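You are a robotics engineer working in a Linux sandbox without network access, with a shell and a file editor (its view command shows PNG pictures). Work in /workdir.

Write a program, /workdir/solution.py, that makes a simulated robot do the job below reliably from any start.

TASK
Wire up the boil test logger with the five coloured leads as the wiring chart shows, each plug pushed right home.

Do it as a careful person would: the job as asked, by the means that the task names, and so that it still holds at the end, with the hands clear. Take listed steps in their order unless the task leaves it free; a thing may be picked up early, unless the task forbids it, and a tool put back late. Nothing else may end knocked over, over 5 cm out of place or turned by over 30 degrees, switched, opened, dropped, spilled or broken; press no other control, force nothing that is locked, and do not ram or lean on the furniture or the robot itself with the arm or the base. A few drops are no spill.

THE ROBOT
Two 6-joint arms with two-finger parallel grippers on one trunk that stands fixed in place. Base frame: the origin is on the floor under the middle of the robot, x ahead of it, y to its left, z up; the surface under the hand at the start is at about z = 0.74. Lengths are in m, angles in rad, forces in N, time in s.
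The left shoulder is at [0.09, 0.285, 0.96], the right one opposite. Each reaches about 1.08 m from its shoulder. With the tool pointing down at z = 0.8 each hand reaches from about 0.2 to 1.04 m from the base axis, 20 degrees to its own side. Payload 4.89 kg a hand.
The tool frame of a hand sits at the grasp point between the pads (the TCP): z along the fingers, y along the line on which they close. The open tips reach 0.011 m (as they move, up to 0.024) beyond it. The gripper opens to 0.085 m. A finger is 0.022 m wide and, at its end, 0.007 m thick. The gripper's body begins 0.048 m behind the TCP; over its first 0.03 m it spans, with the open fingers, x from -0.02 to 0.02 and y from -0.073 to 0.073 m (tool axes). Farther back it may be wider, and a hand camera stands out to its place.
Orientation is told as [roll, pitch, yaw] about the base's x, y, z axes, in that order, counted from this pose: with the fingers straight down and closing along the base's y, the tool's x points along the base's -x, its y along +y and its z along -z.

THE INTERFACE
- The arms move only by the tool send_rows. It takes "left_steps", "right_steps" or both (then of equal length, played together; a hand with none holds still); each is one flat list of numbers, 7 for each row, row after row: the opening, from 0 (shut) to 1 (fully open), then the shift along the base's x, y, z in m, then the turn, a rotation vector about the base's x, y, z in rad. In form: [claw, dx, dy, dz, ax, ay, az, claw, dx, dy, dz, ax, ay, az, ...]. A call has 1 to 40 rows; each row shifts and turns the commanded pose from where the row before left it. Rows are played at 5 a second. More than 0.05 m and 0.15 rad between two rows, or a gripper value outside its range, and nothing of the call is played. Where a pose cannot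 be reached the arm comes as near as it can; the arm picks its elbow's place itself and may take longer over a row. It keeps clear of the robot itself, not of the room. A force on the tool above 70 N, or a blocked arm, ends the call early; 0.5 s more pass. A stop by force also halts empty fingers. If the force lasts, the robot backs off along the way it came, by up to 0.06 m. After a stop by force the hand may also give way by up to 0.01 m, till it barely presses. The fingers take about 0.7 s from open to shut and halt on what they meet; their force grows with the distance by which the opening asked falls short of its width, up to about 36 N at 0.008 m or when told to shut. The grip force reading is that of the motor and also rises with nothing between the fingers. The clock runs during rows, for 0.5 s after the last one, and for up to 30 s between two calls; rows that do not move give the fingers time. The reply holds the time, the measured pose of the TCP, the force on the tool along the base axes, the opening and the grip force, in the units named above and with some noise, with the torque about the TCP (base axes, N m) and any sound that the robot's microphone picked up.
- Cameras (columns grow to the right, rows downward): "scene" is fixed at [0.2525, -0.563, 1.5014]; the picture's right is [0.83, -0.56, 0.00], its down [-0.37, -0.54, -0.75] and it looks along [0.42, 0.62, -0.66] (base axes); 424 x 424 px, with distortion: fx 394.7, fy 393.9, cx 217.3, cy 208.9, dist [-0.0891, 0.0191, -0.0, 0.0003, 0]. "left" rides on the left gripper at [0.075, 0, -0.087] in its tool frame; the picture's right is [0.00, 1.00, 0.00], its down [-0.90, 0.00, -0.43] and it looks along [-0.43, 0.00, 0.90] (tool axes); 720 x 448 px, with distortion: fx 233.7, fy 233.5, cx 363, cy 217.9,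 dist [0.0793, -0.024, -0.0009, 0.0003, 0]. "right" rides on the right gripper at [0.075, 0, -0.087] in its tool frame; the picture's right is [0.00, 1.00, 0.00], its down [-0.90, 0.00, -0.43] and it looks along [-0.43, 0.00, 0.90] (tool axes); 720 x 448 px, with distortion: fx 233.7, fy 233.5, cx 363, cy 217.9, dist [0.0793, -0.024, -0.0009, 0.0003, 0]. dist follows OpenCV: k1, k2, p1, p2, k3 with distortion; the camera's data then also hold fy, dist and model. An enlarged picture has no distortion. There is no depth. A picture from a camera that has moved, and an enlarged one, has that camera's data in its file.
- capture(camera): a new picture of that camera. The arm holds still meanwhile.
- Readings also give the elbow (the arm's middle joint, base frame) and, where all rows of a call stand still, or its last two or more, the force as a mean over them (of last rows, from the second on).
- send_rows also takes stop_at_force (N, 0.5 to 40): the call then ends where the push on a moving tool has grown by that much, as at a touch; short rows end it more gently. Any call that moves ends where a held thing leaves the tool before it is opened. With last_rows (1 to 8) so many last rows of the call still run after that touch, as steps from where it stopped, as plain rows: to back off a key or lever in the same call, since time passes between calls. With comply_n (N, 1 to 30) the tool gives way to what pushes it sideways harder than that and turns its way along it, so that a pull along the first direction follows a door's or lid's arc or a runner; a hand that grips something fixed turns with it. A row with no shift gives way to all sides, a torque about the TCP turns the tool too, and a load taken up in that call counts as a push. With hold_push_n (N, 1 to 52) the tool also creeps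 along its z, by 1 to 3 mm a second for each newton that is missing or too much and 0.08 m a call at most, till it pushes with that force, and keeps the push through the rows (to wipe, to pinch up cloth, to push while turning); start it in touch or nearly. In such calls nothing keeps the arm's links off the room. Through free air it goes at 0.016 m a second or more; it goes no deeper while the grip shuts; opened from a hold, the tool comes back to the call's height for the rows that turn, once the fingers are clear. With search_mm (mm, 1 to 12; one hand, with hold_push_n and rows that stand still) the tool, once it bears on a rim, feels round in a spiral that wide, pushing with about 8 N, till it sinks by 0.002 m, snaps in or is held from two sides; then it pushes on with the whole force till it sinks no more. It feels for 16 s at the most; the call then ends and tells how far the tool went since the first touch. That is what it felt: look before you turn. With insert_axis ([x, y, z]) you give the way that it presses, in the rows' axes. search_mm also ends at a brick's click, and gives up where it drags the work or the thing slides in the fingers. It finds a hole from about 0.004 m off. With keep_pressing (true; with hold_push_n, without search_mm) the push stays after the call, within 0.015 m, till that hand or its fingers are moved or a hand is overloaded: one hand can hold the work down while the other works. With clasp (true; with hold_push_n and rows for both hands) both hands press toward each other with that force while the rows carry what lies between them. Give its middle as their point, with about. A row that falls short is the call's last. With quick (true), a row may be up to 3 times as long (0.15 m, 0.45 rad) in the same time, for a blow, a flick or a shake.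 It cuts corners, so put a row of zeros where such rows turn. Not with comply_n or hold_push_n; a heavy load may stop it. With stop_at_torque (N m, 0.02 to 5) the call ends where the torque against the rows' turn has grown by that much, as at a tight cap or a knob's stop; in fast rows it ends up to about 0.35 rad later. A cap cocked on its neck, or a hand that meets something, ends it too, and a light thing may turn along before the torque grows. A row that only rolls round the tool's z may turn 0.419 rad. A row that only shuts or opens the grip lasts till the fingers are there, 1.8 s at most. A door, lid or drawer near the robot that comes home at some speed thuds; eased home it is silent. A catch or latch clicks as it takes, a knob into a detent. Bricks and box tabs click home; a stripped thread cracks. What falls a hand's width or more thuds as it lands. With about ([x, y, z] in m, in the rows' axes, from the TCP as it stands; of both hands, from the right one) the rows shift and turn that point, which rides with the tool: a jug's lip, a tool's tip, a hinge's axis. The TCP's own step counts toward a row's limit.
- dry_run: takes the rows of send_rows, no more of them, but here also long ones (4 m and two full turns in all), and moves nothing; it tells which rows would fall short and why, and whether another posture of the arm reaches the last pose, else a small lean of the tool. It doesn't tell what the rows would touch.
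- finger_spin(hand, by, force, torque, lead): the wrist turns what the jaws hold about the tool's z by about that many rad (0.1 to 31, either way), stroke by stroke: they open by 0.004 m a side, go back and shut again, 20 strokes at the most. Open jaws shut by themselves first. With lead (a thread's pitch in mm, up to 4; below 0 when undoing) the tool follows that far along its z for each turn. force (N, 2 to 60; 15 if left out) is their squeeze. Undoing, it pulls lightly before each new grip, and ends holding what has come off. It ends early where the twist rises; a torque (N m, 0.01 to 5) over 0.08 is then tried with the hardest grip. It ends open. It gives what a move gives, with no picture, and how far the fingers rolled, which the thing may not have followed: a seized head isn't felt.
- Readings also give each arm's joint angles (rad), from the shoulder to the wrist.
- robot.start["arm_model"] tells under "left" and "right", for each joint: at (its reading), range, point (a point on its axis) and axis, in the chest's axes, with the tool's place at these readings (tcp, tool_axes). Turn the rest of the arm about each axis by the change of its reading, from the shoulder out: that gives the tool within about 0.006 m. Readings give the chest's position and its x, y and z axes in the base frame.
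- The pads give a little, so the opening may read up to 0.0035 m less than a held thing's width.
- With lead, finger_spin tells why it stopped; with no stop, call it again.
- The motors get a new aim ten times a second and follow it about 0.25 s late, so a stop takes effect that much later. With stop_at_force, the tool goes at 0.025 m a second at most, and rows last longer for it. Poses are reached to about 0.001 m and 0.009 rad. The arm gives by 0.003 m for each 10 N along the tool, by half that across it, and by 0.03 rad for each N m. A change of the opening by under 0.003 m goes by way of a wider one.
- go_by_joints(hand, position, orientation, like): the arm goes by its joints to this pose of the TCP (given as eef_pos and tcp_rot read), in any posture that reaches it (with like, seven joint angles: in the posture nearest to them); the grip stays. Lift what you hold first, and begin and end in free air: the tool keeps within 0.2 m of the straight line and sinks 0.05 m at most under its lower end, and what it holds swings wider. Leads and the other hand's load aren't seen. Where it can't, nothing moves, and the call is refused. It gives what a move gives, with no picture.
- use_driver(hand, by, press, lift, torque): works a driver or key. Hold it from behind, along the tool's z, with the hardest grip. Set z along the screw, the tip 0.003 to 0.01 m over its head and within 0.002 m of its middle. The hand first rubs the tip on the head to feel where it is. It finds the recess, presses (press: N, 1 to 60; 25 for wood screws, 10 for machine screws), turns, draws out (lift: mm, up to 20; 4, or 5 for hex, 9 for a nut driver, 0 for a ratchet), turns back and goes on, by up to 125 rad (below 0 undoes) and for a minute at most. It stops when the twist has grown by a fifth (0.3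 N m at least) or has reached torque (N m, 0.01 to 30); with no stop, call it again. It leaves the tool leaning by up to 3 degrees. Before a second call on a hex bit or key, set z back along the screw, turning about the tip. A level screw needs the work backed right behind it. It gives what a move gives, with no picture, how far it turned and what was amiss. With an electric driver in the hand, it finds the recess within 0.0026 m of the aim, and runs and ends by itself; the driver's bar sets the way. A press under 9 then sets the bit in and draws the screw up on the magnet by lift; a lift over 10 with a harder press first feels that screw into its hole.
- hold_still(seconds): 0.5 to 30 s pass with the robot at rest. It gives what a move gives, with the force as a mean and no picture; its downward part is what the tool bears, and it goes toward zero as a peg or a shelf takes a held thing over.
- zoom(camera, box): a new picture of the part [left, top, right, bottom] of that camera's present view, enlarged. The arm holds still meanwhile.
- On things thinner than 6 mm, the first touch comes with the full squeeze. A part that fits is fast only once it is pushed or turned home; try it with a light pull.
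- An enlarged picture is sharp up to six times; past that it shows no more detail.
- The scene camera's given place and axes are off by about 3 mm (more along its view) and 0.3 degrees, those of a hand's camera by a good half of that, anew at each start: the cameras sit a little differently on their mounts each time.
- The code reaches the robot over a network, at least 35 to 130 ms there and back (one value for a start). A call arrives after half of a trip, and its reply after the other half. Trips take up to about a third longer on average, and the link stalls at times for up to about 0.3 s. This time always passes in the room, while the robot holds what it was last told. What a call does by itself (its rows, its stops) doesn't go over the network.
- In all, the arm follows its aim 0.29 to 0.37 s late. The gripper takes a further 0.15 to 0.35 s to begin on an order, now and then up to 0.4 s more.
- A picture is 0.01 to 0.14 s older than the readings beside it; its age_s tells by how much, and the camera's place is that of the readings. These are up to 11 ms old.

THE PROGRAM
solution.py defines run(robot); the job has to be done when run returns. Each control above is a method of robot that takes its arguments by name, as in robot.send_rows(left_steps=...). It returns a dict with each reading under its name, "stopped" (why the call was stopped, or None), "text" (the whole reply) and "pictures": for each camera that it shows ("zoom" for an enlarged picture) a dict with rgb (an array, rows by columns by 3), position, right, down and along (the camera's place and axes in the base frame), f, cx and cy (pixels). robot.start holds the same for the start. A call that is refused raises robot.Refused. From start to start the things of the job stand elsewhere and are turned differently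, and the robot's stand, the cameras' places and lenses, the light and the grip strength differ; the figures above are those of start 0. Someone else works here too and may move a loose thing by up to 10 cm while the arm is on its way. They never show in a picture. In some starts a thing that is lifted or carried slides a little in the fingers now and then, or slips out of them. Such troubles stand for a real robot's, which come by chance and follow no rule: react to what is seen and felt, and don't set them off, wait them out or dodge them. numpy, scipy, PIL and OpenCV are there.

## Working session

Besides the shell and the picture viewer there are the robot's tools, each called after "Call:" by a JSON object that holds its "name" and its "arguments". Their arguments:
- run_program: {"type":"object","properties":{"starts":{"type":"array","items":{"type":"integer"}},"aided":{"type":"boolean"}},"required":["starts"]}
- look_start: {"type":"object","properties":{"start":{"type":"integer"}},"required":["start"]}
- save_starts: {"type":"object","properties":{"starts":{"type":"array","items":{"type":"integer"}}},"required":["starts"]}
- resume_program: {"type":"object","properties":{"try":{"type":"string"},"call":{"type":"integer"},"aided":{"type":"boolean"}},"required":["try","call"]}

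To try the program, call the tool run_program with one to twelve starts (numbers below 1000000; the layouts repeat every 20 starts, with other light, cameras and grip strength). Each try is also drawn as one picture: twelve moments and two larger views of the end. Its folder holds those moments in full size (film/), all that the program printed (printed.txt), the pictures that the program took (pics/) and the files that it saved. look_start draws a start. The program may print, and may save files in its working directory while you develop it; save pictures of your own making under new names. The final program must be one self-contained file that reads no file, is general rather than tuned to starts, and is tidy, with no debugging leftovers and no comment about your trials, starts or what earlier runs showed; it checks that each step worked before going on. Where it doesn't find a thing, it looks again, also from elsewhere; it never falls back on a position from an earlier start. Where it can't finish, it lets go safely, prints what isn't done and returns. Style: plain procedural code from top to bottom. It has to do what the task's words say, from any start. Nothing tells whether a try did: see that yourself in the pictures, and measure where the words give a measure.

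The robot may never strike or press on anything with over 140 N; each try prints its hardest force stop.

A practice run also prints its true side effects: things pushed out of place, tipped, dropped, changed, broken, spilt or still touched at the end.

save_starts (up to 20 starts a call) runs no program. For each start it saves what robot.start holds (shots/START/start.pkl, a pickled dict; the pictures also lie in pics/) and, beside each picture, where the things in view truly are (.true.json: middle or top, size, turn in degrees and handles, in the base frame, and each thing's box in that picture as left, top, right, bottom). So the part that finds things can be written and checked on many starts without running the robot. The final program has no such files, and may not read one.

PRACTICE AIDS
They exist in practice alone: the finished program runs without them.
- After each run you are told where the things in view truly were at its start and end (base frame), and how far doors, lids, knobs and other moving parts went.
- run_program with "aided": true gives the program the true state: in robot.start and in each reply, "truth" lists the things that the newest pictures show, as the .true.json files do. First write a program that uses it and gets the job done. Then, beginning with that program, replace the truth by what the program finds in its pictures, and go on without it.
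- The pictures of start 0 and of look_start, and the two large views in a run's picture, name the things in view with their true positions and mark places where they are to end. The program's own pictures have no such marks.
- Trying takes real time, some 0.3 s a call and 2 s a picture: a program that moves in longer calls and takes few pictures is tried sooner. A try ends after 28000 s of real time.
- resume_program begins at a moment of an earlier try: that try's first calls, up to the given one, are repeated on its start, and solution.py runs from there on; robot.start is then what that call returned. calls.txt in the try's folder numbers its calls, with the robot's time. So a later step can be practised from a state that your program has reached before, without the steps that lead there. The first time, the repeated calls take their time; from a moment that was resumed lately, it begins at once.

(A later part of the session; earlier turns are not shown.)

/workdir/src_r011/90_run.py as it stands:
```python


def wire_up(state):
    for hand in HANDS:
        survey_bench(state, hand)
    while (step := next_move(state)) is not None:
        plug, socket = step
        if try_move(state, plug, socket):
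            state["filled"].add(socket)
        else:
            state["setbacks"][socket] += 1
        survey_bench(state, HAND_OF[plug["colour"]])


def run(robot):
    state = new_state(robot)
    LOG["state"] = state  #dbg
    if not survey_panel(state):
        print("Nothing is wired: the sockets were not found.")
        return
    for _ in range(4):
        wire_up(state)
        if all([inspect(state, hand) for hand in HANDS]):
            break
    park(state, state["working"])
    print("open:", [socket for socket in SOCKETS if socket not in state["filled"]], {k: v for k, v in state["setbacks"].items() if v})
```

```bash
cd /workdir && cat src/80_plan.py src/90_run.py
```

```text
# ---------------------------------------------------------------- the order of the work

def open_sockets(state, colour):
    return [socket for socket in WIRING[colour] if socket not in state["filled"]]


def survey_bench(state, hand):
    """Finds the loose plugs that this hand deals with, looking farther afield while any is missing."""
    colours = [colour for colour in WIRING if HAND_OF[colour] == hand and open_sockets(state, colour)]
    stations = [(-0.21, 0.26), (-0.21, 0.07), (-0.21, 0.42), (-0.21, -0.1), (-0.38, 0.3), (-0.38, 0.05), (-0.16, 0.34), (-0.16, 0.16)]
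    pics, spotted = [], []
    state["loose"].update({colour: [] for colour in WIRING if HAND_OF[colour] == hand})
    for x, y in stations if colours else []:
        pics.append(look_down(state, hand, (x, y * SIDE[hand], 0.3), -0.08, (x + 0.05, y * SIDE[hand]), 0.23))
        spotted += spot_plugs(state, pics[-1], colours)
        for colour in colours:
            plugs = []
            for plug in sorted(spotted, key=lambda plug: -plug["score"]):
                if plug["colour"] == colour and all(np.linalg.norm(plug["at"] - other["at"]) > 0.016 for other in plugs):
                    plugs.append(plug)
            state["loose"][colour] = plugs[:len(open_sockets(state, colour))]
        sure = [sum(plug["score"] > 0.7 for plug in state["loose"][colour]) == len(open_sockets(state, colour)) for colour in colours]
        if len(pics) > 1 and all(sure):
            break
    for plug in (plug for colour in colours for plug in state["loose"][colour]):
        plug["cable"], plug["covered"] = max((trace_cable(pic, plug) for pic in pics), key=lambda trace: len(trace[0]))
    state["surveyed"].add(hand)
    note("survey", hand, [(p["colour"][:3], *np.round(in_panel(state, p["at"])[:2] * 1e3).astype(int).tolist(), round(np.degrees(heading(p))), round(p["score"], 2)) for c in colours for p in state["loose"][c]])  #dbg


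def possible_moves(state):
    """Each loose plug with its socket: the left plug of a lead goes to its left socket."""
    moves = []
    for colour in WIRING:
        plugs = sorted(state["loose"][colour], key=lambda plug: in_panel(state, plug["at"])[1])
        sockets = sorted(open_sockets(state, colour), key=SOCKETS.get)
        if len(plugs) < len(sockets):
            sockets.sort(key=lambda socket: sum(abs(in_panel(state, plug["at"])[1] - SOCKETS[socket]) for plug in plugs))
        moves += zip(plugs, sockets)
    return moves


def towing(plug, other):
    """How likely lifting a plug is to tow the other along, because the other's cable lies over its own."""
    apart = np.linalg.norm((plug["cable"][:, None] - other["cable"])[..., :2], axis=-1)
    under, over = np.nonzero((apart < 0.008) & plug["covered"][:, None])
    return np.exp(-under / 120 - over / 90).max(initial=0.0)


def span(colour):
    first, second = WIRING[colour]
    return abs(SOCKETS[first] - SOCKETS[second])


def below_socket(state, plug, socket):
    x, y, _ = in_panel(state, plug["at"])
    return x > -0.06 and abs(y - SOCKETS[socket]) < 0.04


def harm(state, plug, socket, other, other_socket):
    """How badly plugging this in now is likely to tow, cover or entangle another loose plug."""
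    colour = plug["colour"]
    here, there = in_panel(state, plug["at"])[:2], in_panel(state, other["at"])[:2]
    ends = [np.array([-0.06, SOCKETS[socket]])] + [np.array([-0.06, SOCKETS[name]]) for name in WIRING[colour] if name in state["filled"]]
    ends += [in_panel(state, mate["at"] - 0.05 * mate["axes"][:, 0])[:2] for mate in state["loose"][colour] if mate is not plug]
    # The lead will lie in a V from its two ends.
    slack = np.sqrt(max(LEAD_LENGTH ** 2 - np.sum((ends[0] - ends[-1]) ** 2), 0))
    bight = (ends[0] + ends[-1]) / 2 - [slack / 2, 0]
    lay = np.concatenate([np.linspace(end, bight, 40) for end in (ends[:1] if other["colour"] == colour else ends)])
    cost = 0.6 * np.exp(-(np.linalg.norm(lay - there, axis=1).min() / 0.035) ** 2) + 0.6 * below_socket(state, other, socket)
    # A plug that is passed over now and has to pass back over this lead later winds the two round each other.
    # With the lead's other end that only matters where the lower lead has the more slack.
    if (there[1] - here[1]) * (SOCKETS[socket] - there[1]) > 0:
        back_over = [(end[1] - there[1]) * (SOCKETS[other_socket] - end[1]) > 0 for end in (ends[0], ends[-1])]
        cost += 0.2 + 4 * back_over[0] + 3 * (back_over[1] and span(other["colour"]) < span(colour))
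    return cost + 3.5 * towing(plug, other) * (other["colour"] != colour)


def next_move(state):
    """The plug to deal with next, its socket, and whether it only has to make way; None if there is none."""
    moves = possible_moves(state)
    hopeful = [(plug, socket) for plug, socket in moves if len(state["attempts"][socket]) < MOST_ATTEMPTS]

    def cost(move):
        plug, socket = move
        setbacks = sum(outcome != "dragged" for outcome in state["attempts"][socket])
        return (sum(harm(state, plug, socket, *other) for other in moves if other[0] is not plug)
                + 2 * abs(in_panel(state, plug["at"])[1] - SOCKETS[socket]) + 0.5 * setbacks
                + 0.15 * (HAND_OF[plug["colour"]] != state["working"]))

    if not hopeful:
        return None
    note("costs", [(s, round(float(cost((p, s))), 2)) for p, s in hopeful])  #dbg
    plug, socket = min(hopeful, key=cost)
    for other, other_socket in hopeful:
        if other is not plug and below_socket(state, other, socket) and len(state["attempts"][other_socket]) < 3:
            return other, other_socket, True
    return plug, socket, False


def try_move(state, plug, socket, make_way):
    """One attempt to get a plug into its socket, or to free it for the next attempt. Gives how that ended."""
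    hand, attempts = HAND_OF[plug["colour"]], state["attempts"][socket]
    x, y, _ = in_panel(state, plug["at"])
    pic = look_down(state, hand, (min(x, -0.1), y, 0.25), 0.1, (x - 0.015, y), 0.14)
    near = [other for other in spot_plugs(state, pic, [plug["colour"]]) if np.linalg.norm(other["at"] - plug["at"]) < 0.025]
    if not near:
        note("not there")  #dbg
        return "gone"
    plug = fit_plug(near[0], [pic], LYING)
    note("MOVE", socket, mm(in_panel(state, plug["at"])), round(np.degrees(heading(plug))), round(plug["agreement"], 2), "make way" if make_way else "")  #dbg
    shown = surroundings(state, pic, plug)
    grasp = None if make_way else plan_grasp(state, plug, shown)
    snagged = attempts[-1:] == ["snagged"]
    if grasp is None or snagged or attempts[-2:] == ["missed"] * 2:
        pinch = plan_drag(state, plug, pic, shown, snagged or attempts.count("dragged") % 3 == 2)
        if pinch is not None:
            drag_by_cable(state, hand, plug["colour"], pinch)
            return "dragged"
    if grasp is None:
        note("blocked")  #dbg
        return "blocked"
    held = grip_plug(state, hand, plug, grasp)
    return "missed" if held is None else plug_in(state, hand, held, socket, away_from_cables(grasp))


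def reseat(state, socket, plug):
    """Grips a plug that stands off its socket or askew, sets it straight and pushes it home again."""
    hand, (_, width, height) = HAND_OF[plug["colour"]], PLUGS[plug["colour"]]["size"]
    grasp = dict(point=plug["at"] - 0.002 * plug["axes"][:, 0], yaw=heading(plug), lean=0.25, opening=width + 0.01, entry=None,
                 height=plug["at"][2] - height / 2)
    state["filled"].remove(socket)
    held = grip_plug(state, hand, plug, grasp)
    state["filled"].add(socket)
    if held is not None:
        depth = in_panel(state, pin_tip(in_world(state, hand, held)))[0]
        axes = turn(yaw=state["yaw"]) @ held["axes"].T
        feel(state, hand, on_panel(state, [depth, SOCKETS[socket], 0]) - axes @ pin_tip(held), 15, axes)
        push_in(state, hand, held, socket, on_panel(state, [0, SOCKETS[socket], 0]))
    let_go(state, hand, grasp["opening"])


def inspect(state, hand):
    """Looks at this hand's plugs in their sockets. Gives those that aren't right home; a socket without one is open again."""
    plugs = {}
    for socket in [socket for socket in SOCKETS if socket in state["filled"] and HAND_OF[COLOUR_OF[socket]] == hand]:
        for x, aside in ((-0.1, 0.0), (-0.12, 0.05), (-0.12, -0.05)):
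            pic = look_down(state, hand, (x, SOCKETS[socket] + aside, 0.24), 0.0, (0.0, SOCKETS[socket]), 0.05)
            plug = plug_at_socket(state, socket, on_panel(state, [0, SOCKETS[socket], 0]), pic)
            if plug is not None:
                plugs[socket] = plug
                break
        else:
            state["filled"].remove(socket)
    # What most of them show is the camera's own error.
    flush = min(np.percentile([plug["gap"] for plug in plugs.values()] or [0], 30), 0.0007)
    return {socket: plug for socket, plug in plugs.items()
            if plug["gap"] > flush + 0.001 or abs(wrap(heading(plug) - state["yaw"])) > MOST_SKEW}


def wire_up(state):
    """Plugs in one plug after another, each chosen from a fresh look at the bench."""
    for hand in HANDS:
        survey_bench(state, hand)
    while (step := next_move(state)) is not None:
        plug, socket, make_way = step
        hand = HAND_OF[plug["colour"]]
        if hand in state["surveyed"]:
            state["surveyed"].clear()
            outcome = try_move(state, plug, socket, make_way)
            state["attempts"][socket].append(outcome)
            if outcome == "home":
                state["filled"].add(socket)
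        survey_bench(state, hand)


def wire_and_check(state):
    """Wires, inspects and mends by turns. Gives the sockets whose plugs were not seen right home in the end."""
    for rounds_left in (3, 2, 1, 0):
        wire_up(state)
        amiss = {socket: plug for hand in HANDS for socket, plug in inspect(state, hand).items()}
        undone = [socket for socket in SOCKETS if socket in amiss or socket not in state["filled"]]
        note("AMISS", undone) if undone else 0  #dbg
        if not undone or not rounds_left:
            return undone
        for socket, plug in amiss.items():
            work_with(state, HAND_OF[plug["colour"]])
            reseat(state, socket, plug)


def put_down_whatever_is_held(state):
    hand = state["working"]
    at, axes = measured(state, hand)
    state["aim"][hand].update(at=at, axes=axes)
    if state["aim"][hand]["opening"] == 0:
        feel(state, hand, at - (at[2] - FINGER_REACH - state["bench"]) * UP, 3, step=0.003)
        let_go(state, hand, state["reading"][hand + "_gripper_width"] + 0.012)


def run(robot):
    state = new_state(robot)
    LOG["state"] = state  #dbg
    try:
        if not survey_panel(state):
            print("Nothing is wired: the sockets were not found.")
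            return
        undone = wire_and_check(state)
    except robot.Refused as refusal:
        print(f"The robot refused a step ({refusal}); the wiring is unchecked.")
        undone = [socket for socket in SOCKETS if socket not in state["filled"]]
        if state["working"] is not None:
            put_down_whatever_is_held(state)
    if state["working"] is not None:
        park(state, state["working"])
    if undone:
        print("Not done: no plug is right home in " + ", ".join(undone) + ".")
    print({k: "".join(o[0] for o in v) for k, v in state["attempts"].items() if v != ["home"]})  #dbg
```

```bash
cd /workdir && cat src/40_panel.py src/50_plugs.py src/52_cables.py src/55_fit.py
```

```text
# ---------------------------------------------------------------- finding the sockets

def panel_pattern():
    """Points over the fronts of the boxes, in the panel frame, and their colours."""
    y, z = (a.ravel() for a in grid(np.arange(-0.378, 0.355, 0.006), np.arange(-0.033, 0.022, 0.006)))
    colour = np.full((len(y), 3), np.nan)
    for low, high, _, face in BOXES:
        colour[(y > low) & (y < high)] = face
    for place in SOCKETS.values():
        colour[(abs(y - place) < PLATE[0] / 2) & (abs(z) < PLATE[1] / 2)] = (145, 147, 150)
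    keep = ~np.isnan(colour[:, 0])
    return np.stack([0 * y, y, z], -1)[keep], colour[keep]


def panel_likeness(pics, points, colours):
    """How well the pictures show those colours at each set of points (sets by points by 3)."""
    total, weight = 0.0, 0.0
    for pic in pics:
        pixels = project(pic, points)
        seen = (in_picture(pic, pixels) & ~behind_open_fingers(pic, points))[..., None].astype(np.float32)
        count = seen.sum((1, 2)) + 1e-6
        found = sample(pic["rgb"], pixels).astype(np.float32)
        found = (found - (found * seen).sum(1, keepdims=True) / count[:, None, None]) * seen
        wanted = (colours - (colours * seen).sum(1, keepdims=True) / count[:, None, None]) * seen
        spread = np.sqrt((found ** 2).sum((1, 2)) * (wanted ** 2).sum((1, 2))) + 1e-6
        total, weight = total + count * (found * wanted).sum((1, 2)) / spread, weight + count
    return total / np.maximum(weight, 0.35 * len(pics) * len(colours))


def find_panel(pics):
    """The row of boxes as (x, y, yaw) of the panel frame, or None."""
    points, colours = panel_pattern()
    colours = colours.astype(np.float32)

    def likeness(poses, every=1):
        poses = np.atleast_2d(poses)
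        heading = np.stack([-np.sin(poses[:, 2]), np.cos(poses[:, 2]), 0 * poses[:, 2]], -1)
        origin = np.c_[poses[:, :2], np.full(len(poses), BENCH_GUESS + SOCKET_HEIGHT)]
        some = points[::every]
        placed = origin[:, None] + some[None, :, 1:2] * heading[:, None] + some[None, :, 2:] * UP
        return panel_likeness(pics, placed, colours[::every])

    poses = np.array(list(itertools.product(np.arange(0.6, 1.03, 0.01), np.arange(-0.2, 0.33, 0.012),
                                            np.arange(-0.2, 0.21, 0.04))))
    scores = np.concatenate([likeness(part, 7) for part in np.array_split(poses, 40)])
    fits = [minimize(lambda pose: -likeness(pose)[0], start, method="Nelder-Mead",
                     options=dict(initial_simplex=start + np.r_[[[0, 0, 0]], np.diag([0.01, 0.01, 0.04])],
                                  xatol=5e-4, fatol=1e-3))
            for start in poses[np.argsort(-scores)[:10]]]
    best = min(fits, key=lambda fit: fit.fun)
    note(f"panel at {np.round(best.x, 3)}, likeness {-best.fun:.2f}")  #dbg
    return best.x if -best.fun > 0.7 else None


def on_panel(state, point):
    """A point of the panel frame in the base frame."""
    return state["origin"] + np.asarray(point, float) @ turn(yaw=state["yaw"]).T


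def in_panel(state, point):
    """A point of the base frame in the panel frame."""
    return (np.asarray(point, float) - state["origin"]) @ turn(yaw=state["yaw"])


def hole_places(socket):
    return [np.array([0.0, SOCKETS[socket] + offset, 0.0]) for offset in PLUGS[COLOUR_OF[socket]]["holes"]]


def find_holes(state, pic, socket, half_width=0.021, half_height=0.014):
    """Where a socket's holes appear on the panel, from left to right; none unless all are seen as dark spots."""
    pitch = 0.00025
    rows, columns = round(half_height / pitch), round(half_width / pitch)
    down, across = grid(np.arange(-rows, rows + 1) * pitch, np.arange(-columns, columns + 1) * pitch)
    points = on_panel(state, np.stack([0 * down, SOCKETS[socket] - across, -down], -1))
    middle = (np.abs(down) < 0.55 * half_height) & (np.abs(across) < 0.65 * half_width)
    pixels = project(pic, points)
    if not in_picture(pic, pixels).all() or behind_open_fingers(pic, points[middle]).any():
        return []
    grey = sample(pic["rgb"], pixels).astype(np.float32).mean(-1)
    light, dark = np.percentile(grey, 60), grey[middle].min()
    if dark > 0.7 * light:
        return []
    spots, _ = ndimage.label(grey < (light + dark) / 2)
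    rim = np.r_[spots[0], spots[-1], spots[:, 0], spots[:, -1]]
    darkness = np.clip(2 * (light - grey) / (light - dark) - 0.5, 0, 1)
    holes = [np.tensordot(weights / weights.sum(), points, 2)
             for spot in range(1, spots.max() + 1) if spot not in rim and 8e-6 < (spots == spot).sum() * pitch ** 2 < 1.3e-4
             for weights in [darkness * ndimage.binary_dilation(spots == spot, iterations=4)]]
    return sorted(holes, key=lambda hole: -hole[1]) if len(holes) == len(hole_places(socket)) else []


def fit_panel_and_mounts(state, views):
    """Fits the panel's pose and the errors of both camera mounts to the holes seen in the views."""
    sightings = []
    for hand, pic in views:
        view = remounted(pic, state["mount"][hand])
        seen = [(socket, place, project(view, hole)) for socket in SOCKETS
                for place, hole in zip(hole_places(socket), find_holes(state, view, socket))]
        if seen:
            sightings.append((hand, pic, *map(np.array, zip(*seen))))

    def adopt(values):
        state.update(origin=values[:3], yaw=values[3], mount=dict(left=values[4:10], right=values[10:]))

    def misses():
        return [project(remounted(pic, state["mount"][hand]), on_panel(state, places)) - pixels
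                for hand, pic, _, places, pixels in sightings]

    def residuals(values):
        adopt(values)
        return np.concatenate([miss.ravel() for miss in misses()] + [values[4:] * 50])

    start = np.r_[state["origin"], state["yaw"], state["mount"]["left"], state["mount"]["right"]]
    adopt(least_squares(residuals, start, x_scale=1e-3, loss="soft_l1", f_scale=0.3).x)
    counts = dict.fromkeys(SOCKETS, 0)
    for (_, _, sockets, _, _), miss in zip(sightings, misses()):
        for socket in set(sockets[np.linalg.norm(miss, axis=1) < 1.0]):
            counts[socket] += 1
    note("fit", np.round(state["origin"], 4), round(state["yaw"], 4), np.round(state["mount"]["left"] * 1e3, 1), np.round(state["mount"]["right"] * 1e3, 1), list(counts.values()), np.concatenate(misses()).std().round(2))  #dbg
    return counts


def park(state, hand):
    """Takes a hand up and out to its own side, clear of the things and of the other arm."""
    at = state["aim"][hand]["at"]
    play(state, hand, rows_to(state, hand, [at[0], at[1], max(at[2], BENCH_GUESS + 0.16)]))
    move(state, hand, [0.5, 0.42 * SIDE[hand], BENCH_GUESS + 0.3], tool_axes(), FULL_OPEN, settle=3)


def survey_panel(state):
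    """Finds the boxes from afar, then measures the sockets and the camera mounts from close by."""
    pics = [state["robot"].start["pictures"][hand] for hand in HANDS]
    pose = find_panel(pics)
    for x, y, pitch in ((0.55, 0.2, -0.6), (0.62, 0.3, -0.7), (0.48, 0.16, -0.5)):
        if pose is not None:
            break
        for hand in HANDS:
            move(state, hand, [x, y * SIDE[hand], BENCH_GUESS + 0.25], tool_axes(pitch=pitch))
        pose = find_panel([look(state, hand) for hand in HANDS])
    if pose is None:
        return False
    state.update(origin=np.r_[pose[:2], BENCH_GUESS + SOCKET_HEIGHT], yaw=pose[2])
    # Each view: y in the panel frame, distance from the panel, height, roll, pitch, yaw.
    stations = dict(left=[(0.27, 0.08, 0.06, 0, -0.6, 0), (0.24, 0.07, 0.04, 0, -0.4, 0.5), (0.16, 0.07, 0.07, 0.45, -0.8, 0),
                          (0.09, 0.08, 0.03, 0, -0.15, -0.5), (0.03, 0.07, 0.06, -0.45, -0.7, 0)],
                    right=[(-0.32, 0.08, 0.06, 0, -0.6, 0), (-0.25, 0.07, 0.04, 0, -0.4, -0.5), (-0.17, 0.07, 0.07, -0.45, -0.8, 0),
                           (-0.11, 0.08, 0.03, 0, -0.15, 0.5), (-0.03, 0.07, 0.06, 0.45, -0.7, 0)])
    views = []
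    park(state, "right")
    for aside in (0.0, 0.03):
        for hand in HANDS:
            for y, distance, height, roll, pitch, yaw in stations[hand]:
                move(state, hand, on_panel(state, [-distance - aside, y - aside, height]),
                     tool_axes(roll, pitch, yaw + state["yaw"]), FULL_OPEN, settle=3)
                views.append((hand, state["robot"].capture(camera=hand)["pictures"][hand]))
            park(state, hand)
        if min(fit_panel_and_mounts(state, views).values()) >= 2:
            state["bench"] = state["origin"][2] - SOCKET_HEIGHT
            return True
    return False



# ---------------------------------------------------------------- finding the plugs

def shades(pic, blur=1.0):
    """Per pixel: the logarithms of red over green, of blue over green, and of green."""
    red, green, blue = np.log(cv2.GaussianBlur(pic["rgb"].astype(np.float32), (0, 0), blur) + 3).transpose(2, 0, 1)
    return np.stack([red - green, blue - green, green], -1)


def look_at_plugs(state, hand, point, half_width):
    """An enlarged picture with the bench's shade, taken from the picture itself if that shows mostly bench."""
    pic = look_closely(state, hand, point, half_width)
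    x, y = grid(np.arange(-0.6, -0.025, 0.004), np.arange(-0.7, 0.7, 0.004))
    points = on_panel(state, np.stack([x, y, 0 * x - SOCKET_HEIGHT], -1))
    pixels = project(pic, points)
    seen = in_picture(pic, pixels) & ~behind_open_fingers(pic, points)
    if half_width > 0.1 and seen.any():
        state["bench_shade"][hand] = np.median(sample(shades(pic), pixels[seen]), axis=0)
    keep_picture(state, hand, pic)  #dbg
    return dict(pic, bench=state["bench_shade"][hand])


def colour_maps(shade):
    """From shades counted from the bench's: how much each pixel looks like each lead, and like a black boot."""
    maps = {}
    for colour, tint in TINTS.items():
        along = shade[..., :2] @ np.array(tint) / np.dot(tint, tint)
        across = np.abs(shade[..., :2] @ np.array([tint[1], -tint[0]])) / np.dot(tint, tint)
        if colour == "grey":
            maps[colour] = np.clip((along - 0.35) / 0.4, 0, 1) * (along < 2.2) * (across < 0.55) * (shade[..., 2] > -0.6)
        else:
            maps[colour] = np.clip((along - 0.2) / 0.3, 0, 1) * (across < 0.5 * along)
    black = (np.hypot(shade[..., 0] - 0.1, shade[..., 1] - 0.08) < 0.25) & (shade[..., 0] + shade[..., 1] > 0.07)
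    maps["boot"] = np.clip((-shade[..., 2] - 0.3) / 0.35, 0, 1) * black
    return {name: values.astype(np.float32) for name, values in maps.items()}


def top_view(state, pic, x, y, height):
    """The colour maps over a grid of the panel frame, at a height above the bench; 0 where the bench is not seen."""
    points = on_panel(state, np.stack([x, y, 0 * x + height - SOCKET_HEIGHT], -1))
    pixels = project(pic, points)
    seen = in_picture(pic, pixels) & ~behind_open_fingers(pic, points) & (x < -0.002)
    shade = sample(shades(pic), pixels) - pic["bench"]
    bench = (seen & (np.hypot(shade[..., 0], shade[..., 1]) < 0.06)).astype(np.float32)
    reach = 0.012 / abs(x[1, 0] - x[0, 0])
    shade[..., 2] -= cv2.GaussianBlur(shade[..., 2] * bench, (0, 0), reach) / (cv2.GaussianBlur(bench, (0, 0), reach) + 0.01)
    return {name: values * seen for name, values in colour_maps(shade).items()}


def plug_stencils(colour, yaw, pitch):
    """Weights, each summing to 1, of a lying plug's body, of the bench round it, of its boot and of its cable."""
    length, width, _ = PLUGS[colour]["size"]
    x, y = grid(*[np.arange(-26, 27) * pitch] * 2)
    along, across = x * np.cos(yaw) + y * np.sin(yaw), np.abs(y * np.cos(yaw) - x * np.sin(yaw))
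    outside = np.maximum(np.abs(along) - length / 2, across - width / 2)
    behind = -along - length / 2
    parts = [outside < -0.0005, (outside > 0.003) & (outside < 0.007) & ((behind < 0) | (across > 0.005)),
             (behind > 0.002) & (behind < BOOT_LENGTH - 0.0005) & (across < 0.0025),
             (behind > BOOT_LENGTH + 0.001) & (behind < BOOT_LENGTH + 0.008) & (across < 0.002)]
    return [(part / part.sum()).astype(np.float32) for part in parts]


def spot_plugs(state, pic, colours):
    """The plugs of these colours that lie on the bench in a picture, each with a score of about 1 at best."""
    pitch = 0.00125
    x, y = grid(np.arange(-0.6, 0.03, pitch), np.arange(-0.7, 0.7, pitch))
    inside = in_picture(pic, project(pic, on_panel(state, np.stack([x, y, 0 * x - SOCKET_HEIGHT], -1))))
    part = np.ix_(inside.any(1), inside.any(0))
    x, y = x[part], y[part]
    maps = top_view(state, pic, x, y, 0.006)
    yaws = np.linspace(-np.pi, np.pi, 48, endpoint=False)
    found = []
    for colour in colours:
        own = maps[colour]
        others = 0.6 * np.max([maps[name] for name in WIRING if name != colour], axis=0) * (1 - own)
        scores = []
        for yaw in yaws:
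            body, round_it, boot, cable = plug_stencils(colour, yaw, pitch)
            layers = [(own, 0.65 * body - 0.6 * round_it + 0.12 * cable), (others, 0.4 * body + 0.15 * boot),
                      (maps["boot"], 0.25 * boot)]
            scores.append(sum(cv2.filter2D(layer, -1, weights, borderType=cv2.BORDER_CONSTANT) for layer, weights in layers))
        # Plugs in their sockets seem to lie at the foot of the panel.
        best, which = np.max(scores, axis=0) * (x < -0.011), np.argmax(scores, axis=0)
        while best.max() > 0.56:
            cell = np.unravel_index(best.argmax(), best.shape)
            at = on_panel(state, [x[cell], y[cell], PLUGS[colour]["size"][2] / 2 - SOCKET_HEIGHT])
            found.append(dict(colour=colour, at=at, axes=turn(yaw=yaws[which[cell]] + state["yaw"]), score=float(best[cell])))
            best[np.hypot(x - x[cell], y - y[cell]) < 0.02] = 0
    return found


def trace_cable(pic, plug):
    """Follows a plug's cable in a picture from above. Gives places 2 mm apart from the pins on, and
    whether another lead lies over each."""
    maps = colour_maps(shades(pic) - pic["bench"])
    own, foreign = maps[plug["colour"]], np.max([maps[name] for name in WIRING if name != plug["colour"]], axis=0)
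    covered = (foreign > 0.6) if plug["colour"] == "grey" else (own < 0.5)
    scale = pic["f"] / np.linalg.norm(plug["at"] - pic["position"])
    track = cv2.GaussianBlur(np.maximum(own, 0.5 * foreign), (0, 0), 0.001 * scale)
    kind, yaw = PLUGS[plug["colour"]], heading(plug) + np.pi
    along = np.arange(-kind["size"][0] / 2 - kind["pin"], kind["size"][0] / 2 + BOOT_LENGTH + 0.002, 0.002)
    places = list(plug["at"] + np.outer(along, turn(yaw=yaw)[:, 0]))
    kinks, bends = (a.reshape(-1, 1) for a in grid(np.linspace(-0.45, 0.45, 19), np.linspace(-0.06, 0.06, 13)))
    for _ in range(40):
        yaws = yaw + kinks + bends * np.arange(12)
        arcs = places[-1] + 0.002 * np.cumsum(np.stack([np.cos(yaws), np.sin(yaws), 0 * yaws], -1), axis=1)
        pixels = project(pic, arcs)
        scores = (sample(track, pixels) * in_picture(pic, pixels)).mean(1) - 0.3 * abs(kinks[:, 0]) - abs(bends[:, 0])
        best = scores.argmax()
        if scores[best] < 0.25 or not in_picture(pic, pixels[best, 5]):
            break
        places, yaw = places + list(arcs[best, :2]), yaws[best, 1]
    places = np.array(places)
    return places, (sample(covered.astype(np.float32), project(pic, places)) > 0.5) & (np.arange(len(places)) > len(along))


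def body_gap(colour, at, axes, pic, pixels):
    """How far the rays of these pixels pass outside a plug's body; below 0 where they go through it."""
    edges = [[1, 0, 0], [0, 1, 0], [0, 0, 1], [1, 1, 0], [1, -1, 0], [1, 0, 1], [1, 0, -1], [0, 1, 1], [0, 1, -1]]
    normals = np.cross((rays(pic, pixels) @ axes)[..., None, :], edges)
    normals /= np.linalg.norm(normals, axis=-1, keepdims=True) + 1e-9
    core = np.array(PLUGS[colour]["size"]) / 2 - ROUNDING
    return (np.abs(normals @ ((pic["position"] - at) @ axes)) - np.abs(normals) @ core).max(-1) - ROUNDING


def colour_picture(pic, colour):
    """About 1 where a close picture shows the colour, and less elsewhere."""
    shade = shades(pic, 1.5) - pic["bench"]
    if colour != "grey":
        return colour_maps(shade)[colour]
    return (np.clip(shade[..., 1] / 0.07, -0.5, 2.2) * (np.hypot(shade[..., 0], shade[..., 1]) < 0.3)).astype(np.float32)


def outline_edges(colour, at, axes, pic, likeness, reach):
    """The pixels where the colour ends, within reach of the expected outline; and how many places were searched."""
    size = np.array(PLUGS[colour]["size"])
    scale = pic["f"] / np.linalg.norm(at - pic["position"])
    corners = np.array(list(itertools.product((-0.5, 0.5), repeat=3))) * (size - ROUNDING / 2)
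    hull = cv2.convexHull(project(pic, at + corners @ axes.T).astype(np.float32))[:, 0]
    places, normals = [], []
    for start, end in zip(hull, np.roll(hull, -1, 0)):
        length = np.linalg.norm(end - start)
        for share in np.arange(0.001 * scale, length - 0.001 * scale, 0.0007 * scale) / max(length, 1):
            places.append(start + share * (end - start))
            normals.append(np.array([end[1] - start[1], start[0] - end[0]]) / length)
    places, normals = np.reshape(places, (-1, 2)), np.reshape(normals, (-1, 2))
    boot = project(pic, at - np.outer(size[0] / 2 + np.linspace(0, 0.012, 7), axes[:, 0]))
    clear = np.linalg.norm(places[:, None] - boot, axis=-1).min(1) > (BOOT_RADIUS + 0.0007) * scale
    keep = clear & in_picture(pic, places, 3)
    if not keep.any():
        return np.zeros((0, 2)), 1
    offsets = np.arange(-reach - 0.0005, reach + 0.0005, 0.00005) * scale
    lines = places[keep, None] + offsets[:, None] * normals[keep, None]
    fall = -20 * ndimage.gaussian_filter1d(sample(likeness, lines), 5, axis=1, order=1, mode="nearest")
    steepest = fall[:, 10:-10].argmax(1) + 10
    return lines[np.arange(len(lines)), steepest][fall[:, 10:-10].max(1) > 0.35], int(clear.sum())


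def fit_plug(plug, pics, spread):
    """Fits a plug's pose to its outline in the pictures, from a guess that is good to spread (shifts and turns
    in the plug's frame). Its agreement is the share of the outline that is found where that pose puts it."""
    colour, at, axes = plug["colour"], plug["at"], plug["axes"]
    likenesses = [colour_picture(pic, colour) for pic in pics]

    def pose(values):
        change = values * spread
        return at + axes @ change[:3], axes @ Rotation.from_rotvec(change[3:]).as_matrix()

    def gaps(values):
        return np.concatenate([body_gap(colour, *pose(values), pic, pixels) for pic, (pixels, _) in zip(pics, edges)])

    def residuals(values):
        misses = gaps(values) / tolerance
        return np.r_[np.sign(misses) * np.sqrt(np.log1p(misses ** 2)) * tolerance / 0.0004, values]

    best = None
    for reaches in ((0.0015, 0.001, 0.0008), (0.004, 0.003, 0.002, 0.001, 0.0008), (0.009, 0.006, 0.003, 0.0015, 0.0008)):
        values = np.zeros(6)
        for reach in reaches:
            tolerance = reach / 5
            edges = [outline_edges(colour, *pose(values), pic, likeness, reach) for pic, likeness in zip(pics, likenesses)]
            values = least_squares(residuals, values, max_nfev=15).x
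        agreement = (np.abs(gaps(values)) < 0.0005).sum() / sum(count for _, count in edges)
        if best is None or agreement > best["agreement"] + 0.05:
            best = dict(colour=colour, at=pose(values)[0], axes=pose(values)[1], agreement=agreement)
        if best["agreement"] > 0.85:
            break
    return best
```

```bash
cd /workdir && cat src/60_grasp.py
```

```text
# ---------------------------------------------------------------- taking hold of things

def heading(thing):
    return np.arctan2(thing["axes"][1, 0], thing["axes"][0, 0])


def rise(state, hand):
    """Straight up, until the fingertips are higher than the boxes."""
    at = state["aim"][hand]["at"]
    if at[2] < state["bench"] + 0.155:
        play(state, hand, rows_to(state, hand, [at[0], at[1], at[2] + 0.02], step=0.01)
             + rows_to(state, hand, [at[0], at[1], max(at[2] + 0.02, state["bench"] + 0.16)]))


def work_with(state, hand):
    if state["working"] not in (None, hand):
        park(state, state["working"])
    state["working"] = hand


def look_down(state, hand, eye, pitch, target, half_width):
    """A picture of the bench round target (x, y) with the camera at eye (x, y, height), in the panel frame."""
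    work_with(state, hand)
    rise(state, hand)
    axes = tool_axes(0, pitch, state["yaw"])
    move(state, hand, on_panel(state, np.array(eye) - SOCKET_HEIGHT * UP) - axes @ CAMERA_PLACE, axes, FULL_OPEN,
         step=0.045, settle=3)
    return look_at_plugs(state, hand, on_panel(state, [*target, -SOCKET_HEIGHT]), half_width)


def hand_points(opening):
    """Points over the fingers, the gripper and its camera, in the tool frame."""
    # Each part: height above the fingertips, x from, x to, half its width.
    parts = [(0.0, -0.011, 0.011, opening / 2 + 0.007), (0.02, -0.012, 0.012, opening / 2 + 0.016),
             (0.045, -0.0135, 0.0135, opening / 2 + 0.025), (0.072, -0.02, 0.02, 0.065), (0.1, -0.02, 0.02, 0.065),
             (0.105, -0.04, 0.04, 0.03), (0.09, 0.05, 0.1, 0.025), (0.13, 0.05, 0.11, 0.025)]
    return np.array([[x, y, FINGER_REACH - height] for height, front, back, half in parts
                     for x in np.linspace(front, back, 4) for y in np.linspace(-half, half, 13)])


def has_room(state, tips, axes, opening):
    """Whether the hand, its fingertips at that place, is clear of the boxes and of the plugs in their sockets."""
    x, y, z = in_panel(state, tips + (hand_points(opening) - FINGER_REACH * UP) @ axes.T).T
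    hits = (x > 0.025) & (z < 0.13)
    for low, high, top, _ in BOXES:
        hits |= (x > -0.003) & (y > low - 0.005) & (y < high + 0.005) & (z < top + 0.006)
    for socket in state["filled"]:
        length, width, height = PLUGS[COLOUR_OF[socket]]["size"]
        hits |= (x > -length - BOOT_LENGTH - 0.005) & (abs(y - SOCKETS[socket]) < width / 2 + 0.004) & (z < height / 2 + 0.004)
    return not hits.any()


def surroundings(state, pic, plug):
    """Points round a plug where a picture from above shows leads: "all", "foreign" ones, and other plugs ("solid")."""
    middle = in_panel(state, plug["at"])
    x, y = grid(*[centre + np.arange(-0.11, 0.11, 0.0008) for centre in middle[:2]])
    maps = top_view(state, pic, x, y, middle[2] + SOCKET_HEIGHT)
    points = on_panel(state, np.stack([x, y, 0 * x + middle[2]], -1))
    kind = PLUGS[plug["colour"]]
    local = (points - plug["at"]) @ plug["axes"]
    ahead, behind, across = local[..., 0] - kind["size"][0] / 2, -local[..., 0] - kind["size"][0] / 2, abs(local[..., 1])
    body = body_gap(plug["colour"], plug["at"], plug["axes"], pic, project(pic, points)) < 0.0015
    # Bare pins, screws and the edge of the boot pass for grey.
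    maps["grey"][((ahead > -0.002) & (ahead < kind["pin"] + 0.004) & (across < kind["pin_width"] / 2 + 0.003))
                 | ((behind > -0.002) & (behind < BOOT_LENGTH + 0.003) & (across < 0.0055)) | (body & (kind is THERMO))] = 0
    maps[plug["colour"]][body | ((behind > 0) & (behind < 0.016) & (across < 0.005))] = 0
    masks = {colour: ndimage.binary_opening(maps[colour] > 0.5, np.ones((2, 2))) for colour in WIRING}
    return dict(all=points[np.any(list(masks.values()), axis=0)],
                foreign=points[np.any([mask for colour, mask in masks.items() if colour != plug["colour"]], axis=0)],
                solid=points[np.any([ndimage.binary_opening(mask, np.ones((12, 12))) for mask in masks.values()], axis=0)])


def count_within(points, middle, yaw, half_length, half_width):
    """How many of the points lie in a rectangle, seen from above."""
    along, across, _ = ((points - middle) @ turn(yaw=yaw)).T
    return int(((abs(along) < half_length) & (abs(across) < half_width)).sum())


def way_in(state, grasp, cables):
    """The nearest place, as a shift from the grasp, where the shut fingertips can come down between the cables."""
    shifts = np.array([[x, y, 0] for x in np.arange(-0.036, 0.037, 0.003) for y in np.arange(-0.036, 0.037, 0.003)])
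    shifts = shifts[np.argsort(np.linalg.norm(shifts, axis=1))] @ turn(yaw=grasp["yaw"]).T
    cables = cables[np.linalg.norm(cables - grasp["point"], axis=1) < 0.075]
    return next((shift for shift in shifts
                 if count_within(cables, grasp["point"] + shift, grasp["yaw"], 0.0145, 0.011) < 5
                 and has_room(state, *fingertips(grasp, grasp["parting"], shift), 0.0)), None)


def fingertips(grasp, height=None, shift=0.0):
    """The middle of the fingertips, with their lowest corner at the height, and the tool's axes."""
    height = grasp["height"] if height is None else height
    place = np.r_[grasp["point"][:2], height + 0.011 * abs(np.sin(grasp["lean"]))]
    return place + shift, tool_axes(0, -grasp["lean"], grasp["yaw"])


def plan_grasp(state, plug, shown):
    """How to take the plug by its sides so that it can be pushed home; None if there is no way as it lies."""
    _, width, height = PLUGS[plug["colour"]]["size"]
    yaw, bottom = heading(plug), plug["at"][2] - height / 2
    if abs(wrap(yaw - state["yaw"])) > 2.0:
        return None
    crowded = count_within(shown["all"], plug["at"], yaw, 0.019, width / 2 + 0.016) > 8
    opening = width + (0.01 if crowded else 0.008)
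    for back, lean in itertools.product((0.002, 0.005), (0.15, 0.25) if crowded else (0.25, 0.4)):
        grasp = dict(point=plug["at"] - back * turn(yaw=yaw)[:, 0], yaw=yaw, lean=lean, opening=opening, entry=None,
                     height=bottom + (0.004 if crowded else 0.0012), parting=bottom + height + 0.0008)
        if count_within(shown["solid"], grasp["point"], yaw, 0.013, opening / 2 + 0.011) > 5:
            continue
        if crowded:
            grasp["entry"] = way_in(state, grasp, shown["all"])
        if has_room(state, *fingertips(grasp), opening) and (not crowded or grasp["entry"] is not None):
            note("grasp", lean, back, "crowded" if crowded else "", None if grasp["entry"] is None else mm(grasp["entry"] @ turn(yaw=yaw)))  #dbg
            return grasp
    return None


def hover(state, hand, grasp):
    """From above the boxes to 45 mm over the place where the fingertips are to come down."""
    parting = grasp["entry"] is not None
    tips, axes = fingertips(grasp, shift=grasp["entry"] if parting else 0.0)
    at = tips - axes @ (FINGER_REACH * UP) + 0.045 * UP
    move(state, hand, [at[0], at[1], max(at[2], state["bench"] + 0.16)], axes, 0.0 if parting else grasp["opening"], settle=3)
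    return np.linalg.norm((measured(state, hand)[0] - at)[:2]) < 0.04 and move(state, hand, at, axes, step=0.025)


def lower(state, hand, tips, axes):
    """Takes the fingertips gently down to a place. False if something is in the way."""
    def error():
        at, now_axes = measured(state, hand)
        return tips - (at + now_axes @ (FINGER_REACH * UP))

    if not feel(state, hand, state["aim"][hand]["at"] + error() + 0.004 * UP, 5, axes) and error()[2] < -0.005:
        note("blocked above", mm(error()))  #dbg
        return False
    feel(state, hand, state["aim"][hand]["at"] + error() + 0.001 * UP, 5, step=0.002)
    left = trim(state, hand, FINGER_REACH * UP, tips, within=0.0006, tries=2)
    note("down", mm(-error()), force(state, hand))  #dbg
    return left < 0.002 and force(state, hand)[2] < 12


def part_cables(state, hand, grasp):
    """From the hover: comes down between the cables with shut fingers, pushes them off the grasp and opens."""
    entry = grasp["entry"]
    tips, axes = fingertips(grasp, grasp["parting"], entry)
    if not lower(state, hand, tips, axes):
        return False
    if entry.any():
        at, beyond = state["aim"][hand]["at"] - entry, -0.004 * entry / np.linalg.norm(entry)
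        beyond *= has_room(state, tips - entry + beyond, axes, 0.0)
        if not (feel(state, hand, at + beyond, 4) and feel(state, hand, at, 4)):
            return False
    set_fingers(state, hand, grasp["opening"])
    return True


def stand_over(state, hand, grasp, height):
    """Takes the fingertips, at a height above the bench's things, over the grasp. False if there is no room."""
    tips, axes = fingertips(grasp, height)
    if not (has_room(state, *fingertips(grasp), grasp["opening"] - 0.004)
            and feel(state, hand, tips - axes @ (FINGER_REACH * UP), 4, axes)):
        return False
    return trim(state, hand, FINGER_REACH * UP, tips, within=0.001, tries=1) < 0.003


def let_go(state, hand, opening):
    set_fingers(state, hand, opening)
    rise(state, hand)


def in_world(state, hand, held):
    at, axes = measured(state, hand)
    return dict(held, at=at + axes @ held["at"], axes=axes @ held["axes"])


def in_tool(state, hand, plug):
    at, axes = measured(state, hand)
    return dict(plug, at=(plug["at"] - at) @ axes, axes=axes.T @ plug["axes"])


def look_at_held(state, hand, plug):
    return look_at_plugs(state, hand, plug["at"] + 0.008 * plug["axes"][:, 0], 0.05)


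def cable_span(plug, pic, rear, front, colours):
    """The share of the plug's width over which a cable shows on top, between two distances from its middle."""
    _, width, height = PLUGS[plug["colour"]]["size"]
    along, across = grid(np.linspace(rear, front, 20), np.linspace(-width / 2, width / 2, 20))
    points = plug["at"] + np.stack([along, across, 0 * along + height / 2], -1) @ plug["axes"].T
    maps = colour_maps(sample(shades(pic, 2.0), project(pic, points)) - pic["bench"])
    span = max(((maps[colour] > 0.9).sum(0) > 2).mean() for colour in colours if colour != "grey")
    note("cable span", rear, round(span, 2))  if span else 0  #dbg
    return span


def centre_on_plug(state, hand, plug, grasp):
    """Brings the open fingers just over the plug, following it if it shifts. Gives the plug and the grasp, or None."""
    if not hover(state, hand, grasp):
        return None
    for attempt in range(4):
        seen = fit_plug(plug, [look_at_plugs(state, hand, plug["at"], 0.05)], LYING)
        shift, swing = np.abs((seen["at"] - plug["at"]) @ plug["axes"]), wrap(heading(seen) - heading(plug))
        note("hover", attempt, mm((seen["at"] - plug["at"]) @ plug["axes"]), round(swing, 3), round(seen["agreement"], 2))  #dbg
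        if seen["agreement"] < 0.35 or shift.max() > 0.012 or abs(swing) > 0.4:
            return None
        grasp = dict(grasp, point=seen["at"] + turn(yaw=swing) @ (grasp["point"] - plug["at"]), yaw=heading(seen))
        plug = seen
        if grasp["entry"] is None:
            return (plug, grasp) if stand_over(state, hand, grasp, grasp["height"] + 0.022) else None
        if attempt and max(shift[0], shift[1] + 0.011 * abs(swing)) < 0.0045:
            return plug, grasp
        if not (stand_over(state, hand, grasp, grasp["parting"]) if attempt else part_cables(state, hand, grasp)):
            return None
    return None


def grip_plug(state, hand, plug, grasp):
    """Takes a plug by its sides where it lies. Gives its pose in the tool frame; None if that failed."""
    colour = plug["colour"]
    centred = centre_on_plug(state, hand, plug, grasp)
    if centred is None or not lower(state, hand, *fingertips(centred[1])):
        return None
    width = set_fingers(state, hand, 0.0)
    note("width", width, force(state, hand))  #dbg
    if abs(width - PLUGS[colour]["size"][1]) < 0.0013:
        sides = measured(state, hand)[1][:, 1]
        ahead = np.cross(sides, UP) / np.linalg.norm(np.cross(sides, UP))
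        plug = dict(centred[0], axes=np.stack([ahead, sides, np.cross(ahead, sides)], -1))
        pic = look_at_held(state, hand, plug)
        level = fit_plug(plug, [pic], [0.003, 0.002, 0.0001, 0, 0, 0])
        outline = fit_plug(level, [pic], IN_FINGERS)
        propped = outline["agreement"] > 0.85 and (abs(outline["axes"][2, 0]) > 0.08 or outline["at"][2] - level["at"][2] > 0.003)
        note("gripped", mm((level["at"] - plug["at"]) @ plug["axes"]), round(level["agreement"], 2), "free", mm((outline["at"] - level["at"]) @ plug["axes"]), Rotation.from_matrix(plug["axes"].T @ outline["axes"]).as_rotvec().round(3)[1], round(outline["agreement"], 2), "PROPPED" if propped else "")  #dbg
        if outline["agreement"] > 0.5 and cable_span(level, pic, -0.004, 0.006, set(WIRING) - {colour}) < 0.12:
            return dict(in_tool(state, hand, outline if propped else level), outline=in_tool(state, hand, outline))
    set_fingers(state, hand, grasp["opening"])
    return None


def away_from_cables(grasp):
    """A sideways shift toward where the fingers came in between the cables."""
    across = turn(yaw=grasp["yaw"])[:, 1]
    return across * (0.0 if grasp["entry"] is None else np.clip(3 * grasp["entry"] @ across, -0.02, 0.02))


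def plan_drag(state, plug, pic, shown, from_afar):
    """Where to pinch a plug's own cable, at its boot or (from_afar) behind the leads that lie over it, and the
    path that draws it back and turns it toward the panel."""
    places, covered = trace_cable(pic, plug)
    boot = np.argmin(np.linalg.norm(places - plug["at"] + (PLUGS[plug["colour"]]["size"][0] / 2 + 0.014) * plug["axes"][:, 0], axis=1))
    first = np.flatnonzero(covered[:boot + 30]).max(initial=boot) + 9 if from_afar else boot
    indices = sorted(range(boot, len(places) - 4, 3), key=lambda index: (index < first, covered[index - 6:index + 7].any()))
    for index, lean in itertools.product(indices, (0.0, 0.15)):
        tangent = places[index - 4] - places[index + 4]
        yaw = np.arctan2(tangent[1], tangent[0])
        swing = np.clip(wrap(state["yaw"] - yaw), -1.6, 1.6)
        grasp = dict(point=places[index], yaw=state["yaw"] + wrap(2 * (yaw + swing / 2 - state["yaw"])) / 2 - swing / 2, lean=lean,
                     opening=0.014, height=state["bench"] + (0.003 if index <= boot + 3 and not lean else 0.001), parting=state["bench"] + 0.014)
        grasp["entry"] = way_in(state, grasp, shown["foreign"])
        if grasp["entry"] is None or count_within(shown["solid"], places[index], yaw, 0.012, 0.017) > 5:
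            continue
        shift = away_from_cables(grasp) - 0.055 * turn(yaw=yaw + swing / 2 if abs(swing) < 1.6 else state["yaw"])[:, 0]
        steps = [(0.0, 0.004), (0.5, 0.005), (1.0, 0.005), (1.0, 0.002)]
        grasp["path"] = [(share * shift + lift * UP, share * swing) for share, lift in steps]
        if all(has_room(state, *fingertips(dict(grasp, yaw=grasp["yaw"] + turned), shift=moved), grasp["opening"])
               for moved, turned in grasp["path"]):
            note("drag", 2 * (index - boot), lean, mm(grasp["entry"]), mm(shift), round(swing, 2))  #dbg
            return grasp
    return None


def cable_offset(state, hand, colour, grasp):
    """How far to the side of the grasp a cable of this colour runs in under the fingertips; None if none does."""
    pic = look_at_plugs(state, hand, grasp["point"], 0.05)
    along, across = grid(np.linspace(-0.014, -0.005, 10), np.linspace(-0.014, 0.014, 57))
    points = np.r_[grasp["point"][:2], state["bench"] + 0.004] + np.stack([along, across, 0 * along], -1) @ turn(yaw=grasp["yaw"]).T
    found = colour_maps(sample(shades(pic, 2.0), project(pic, points)) - pic["bench"])[colour] > 0.5
    note("cable offset", found.sum(), mm(np.median(across[found])) if found.any() else None)  #dbg
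    return np.median(across[found]) if found.sum() > 15 else None


def drag_by_cable(state, hand, colour, grasp):
    """Pinches a plug's cable and draws the plug out to where there is room to grip it."""
    if hover(state, hand, grasp) and part_cables(state, hand, grasp):
        offset = cable_offset(state, hand, colour, grasp) or 0.0
        grasp = dict(grasp, point=grasp["point"] + offset * turn(yaw=grasp["yaw"])[:, 1])
        if stand_over(state, hand, grasp, grasp["parting"]) and lower(state, hand, *fingertips(grasp)):
            set_fingers(state, hand, 0.0)
            note("pinched", state["reading"][hand + "_gripper_width"])  #dbg
            for moved, turned in grasp["path"]:
                tips, axes = fingertips(dict(grasp, yaw=grasp["yaw"] + turned), shift=moved)
                if not feel(state, hand, tips - axes @ (FINGER_REACH * UP), 3.5, axes):
                    note("drag stopped", state["reading"]["stopped"])  #dbg
                    break
    let_go(state, hand, grasp["opening"])
```

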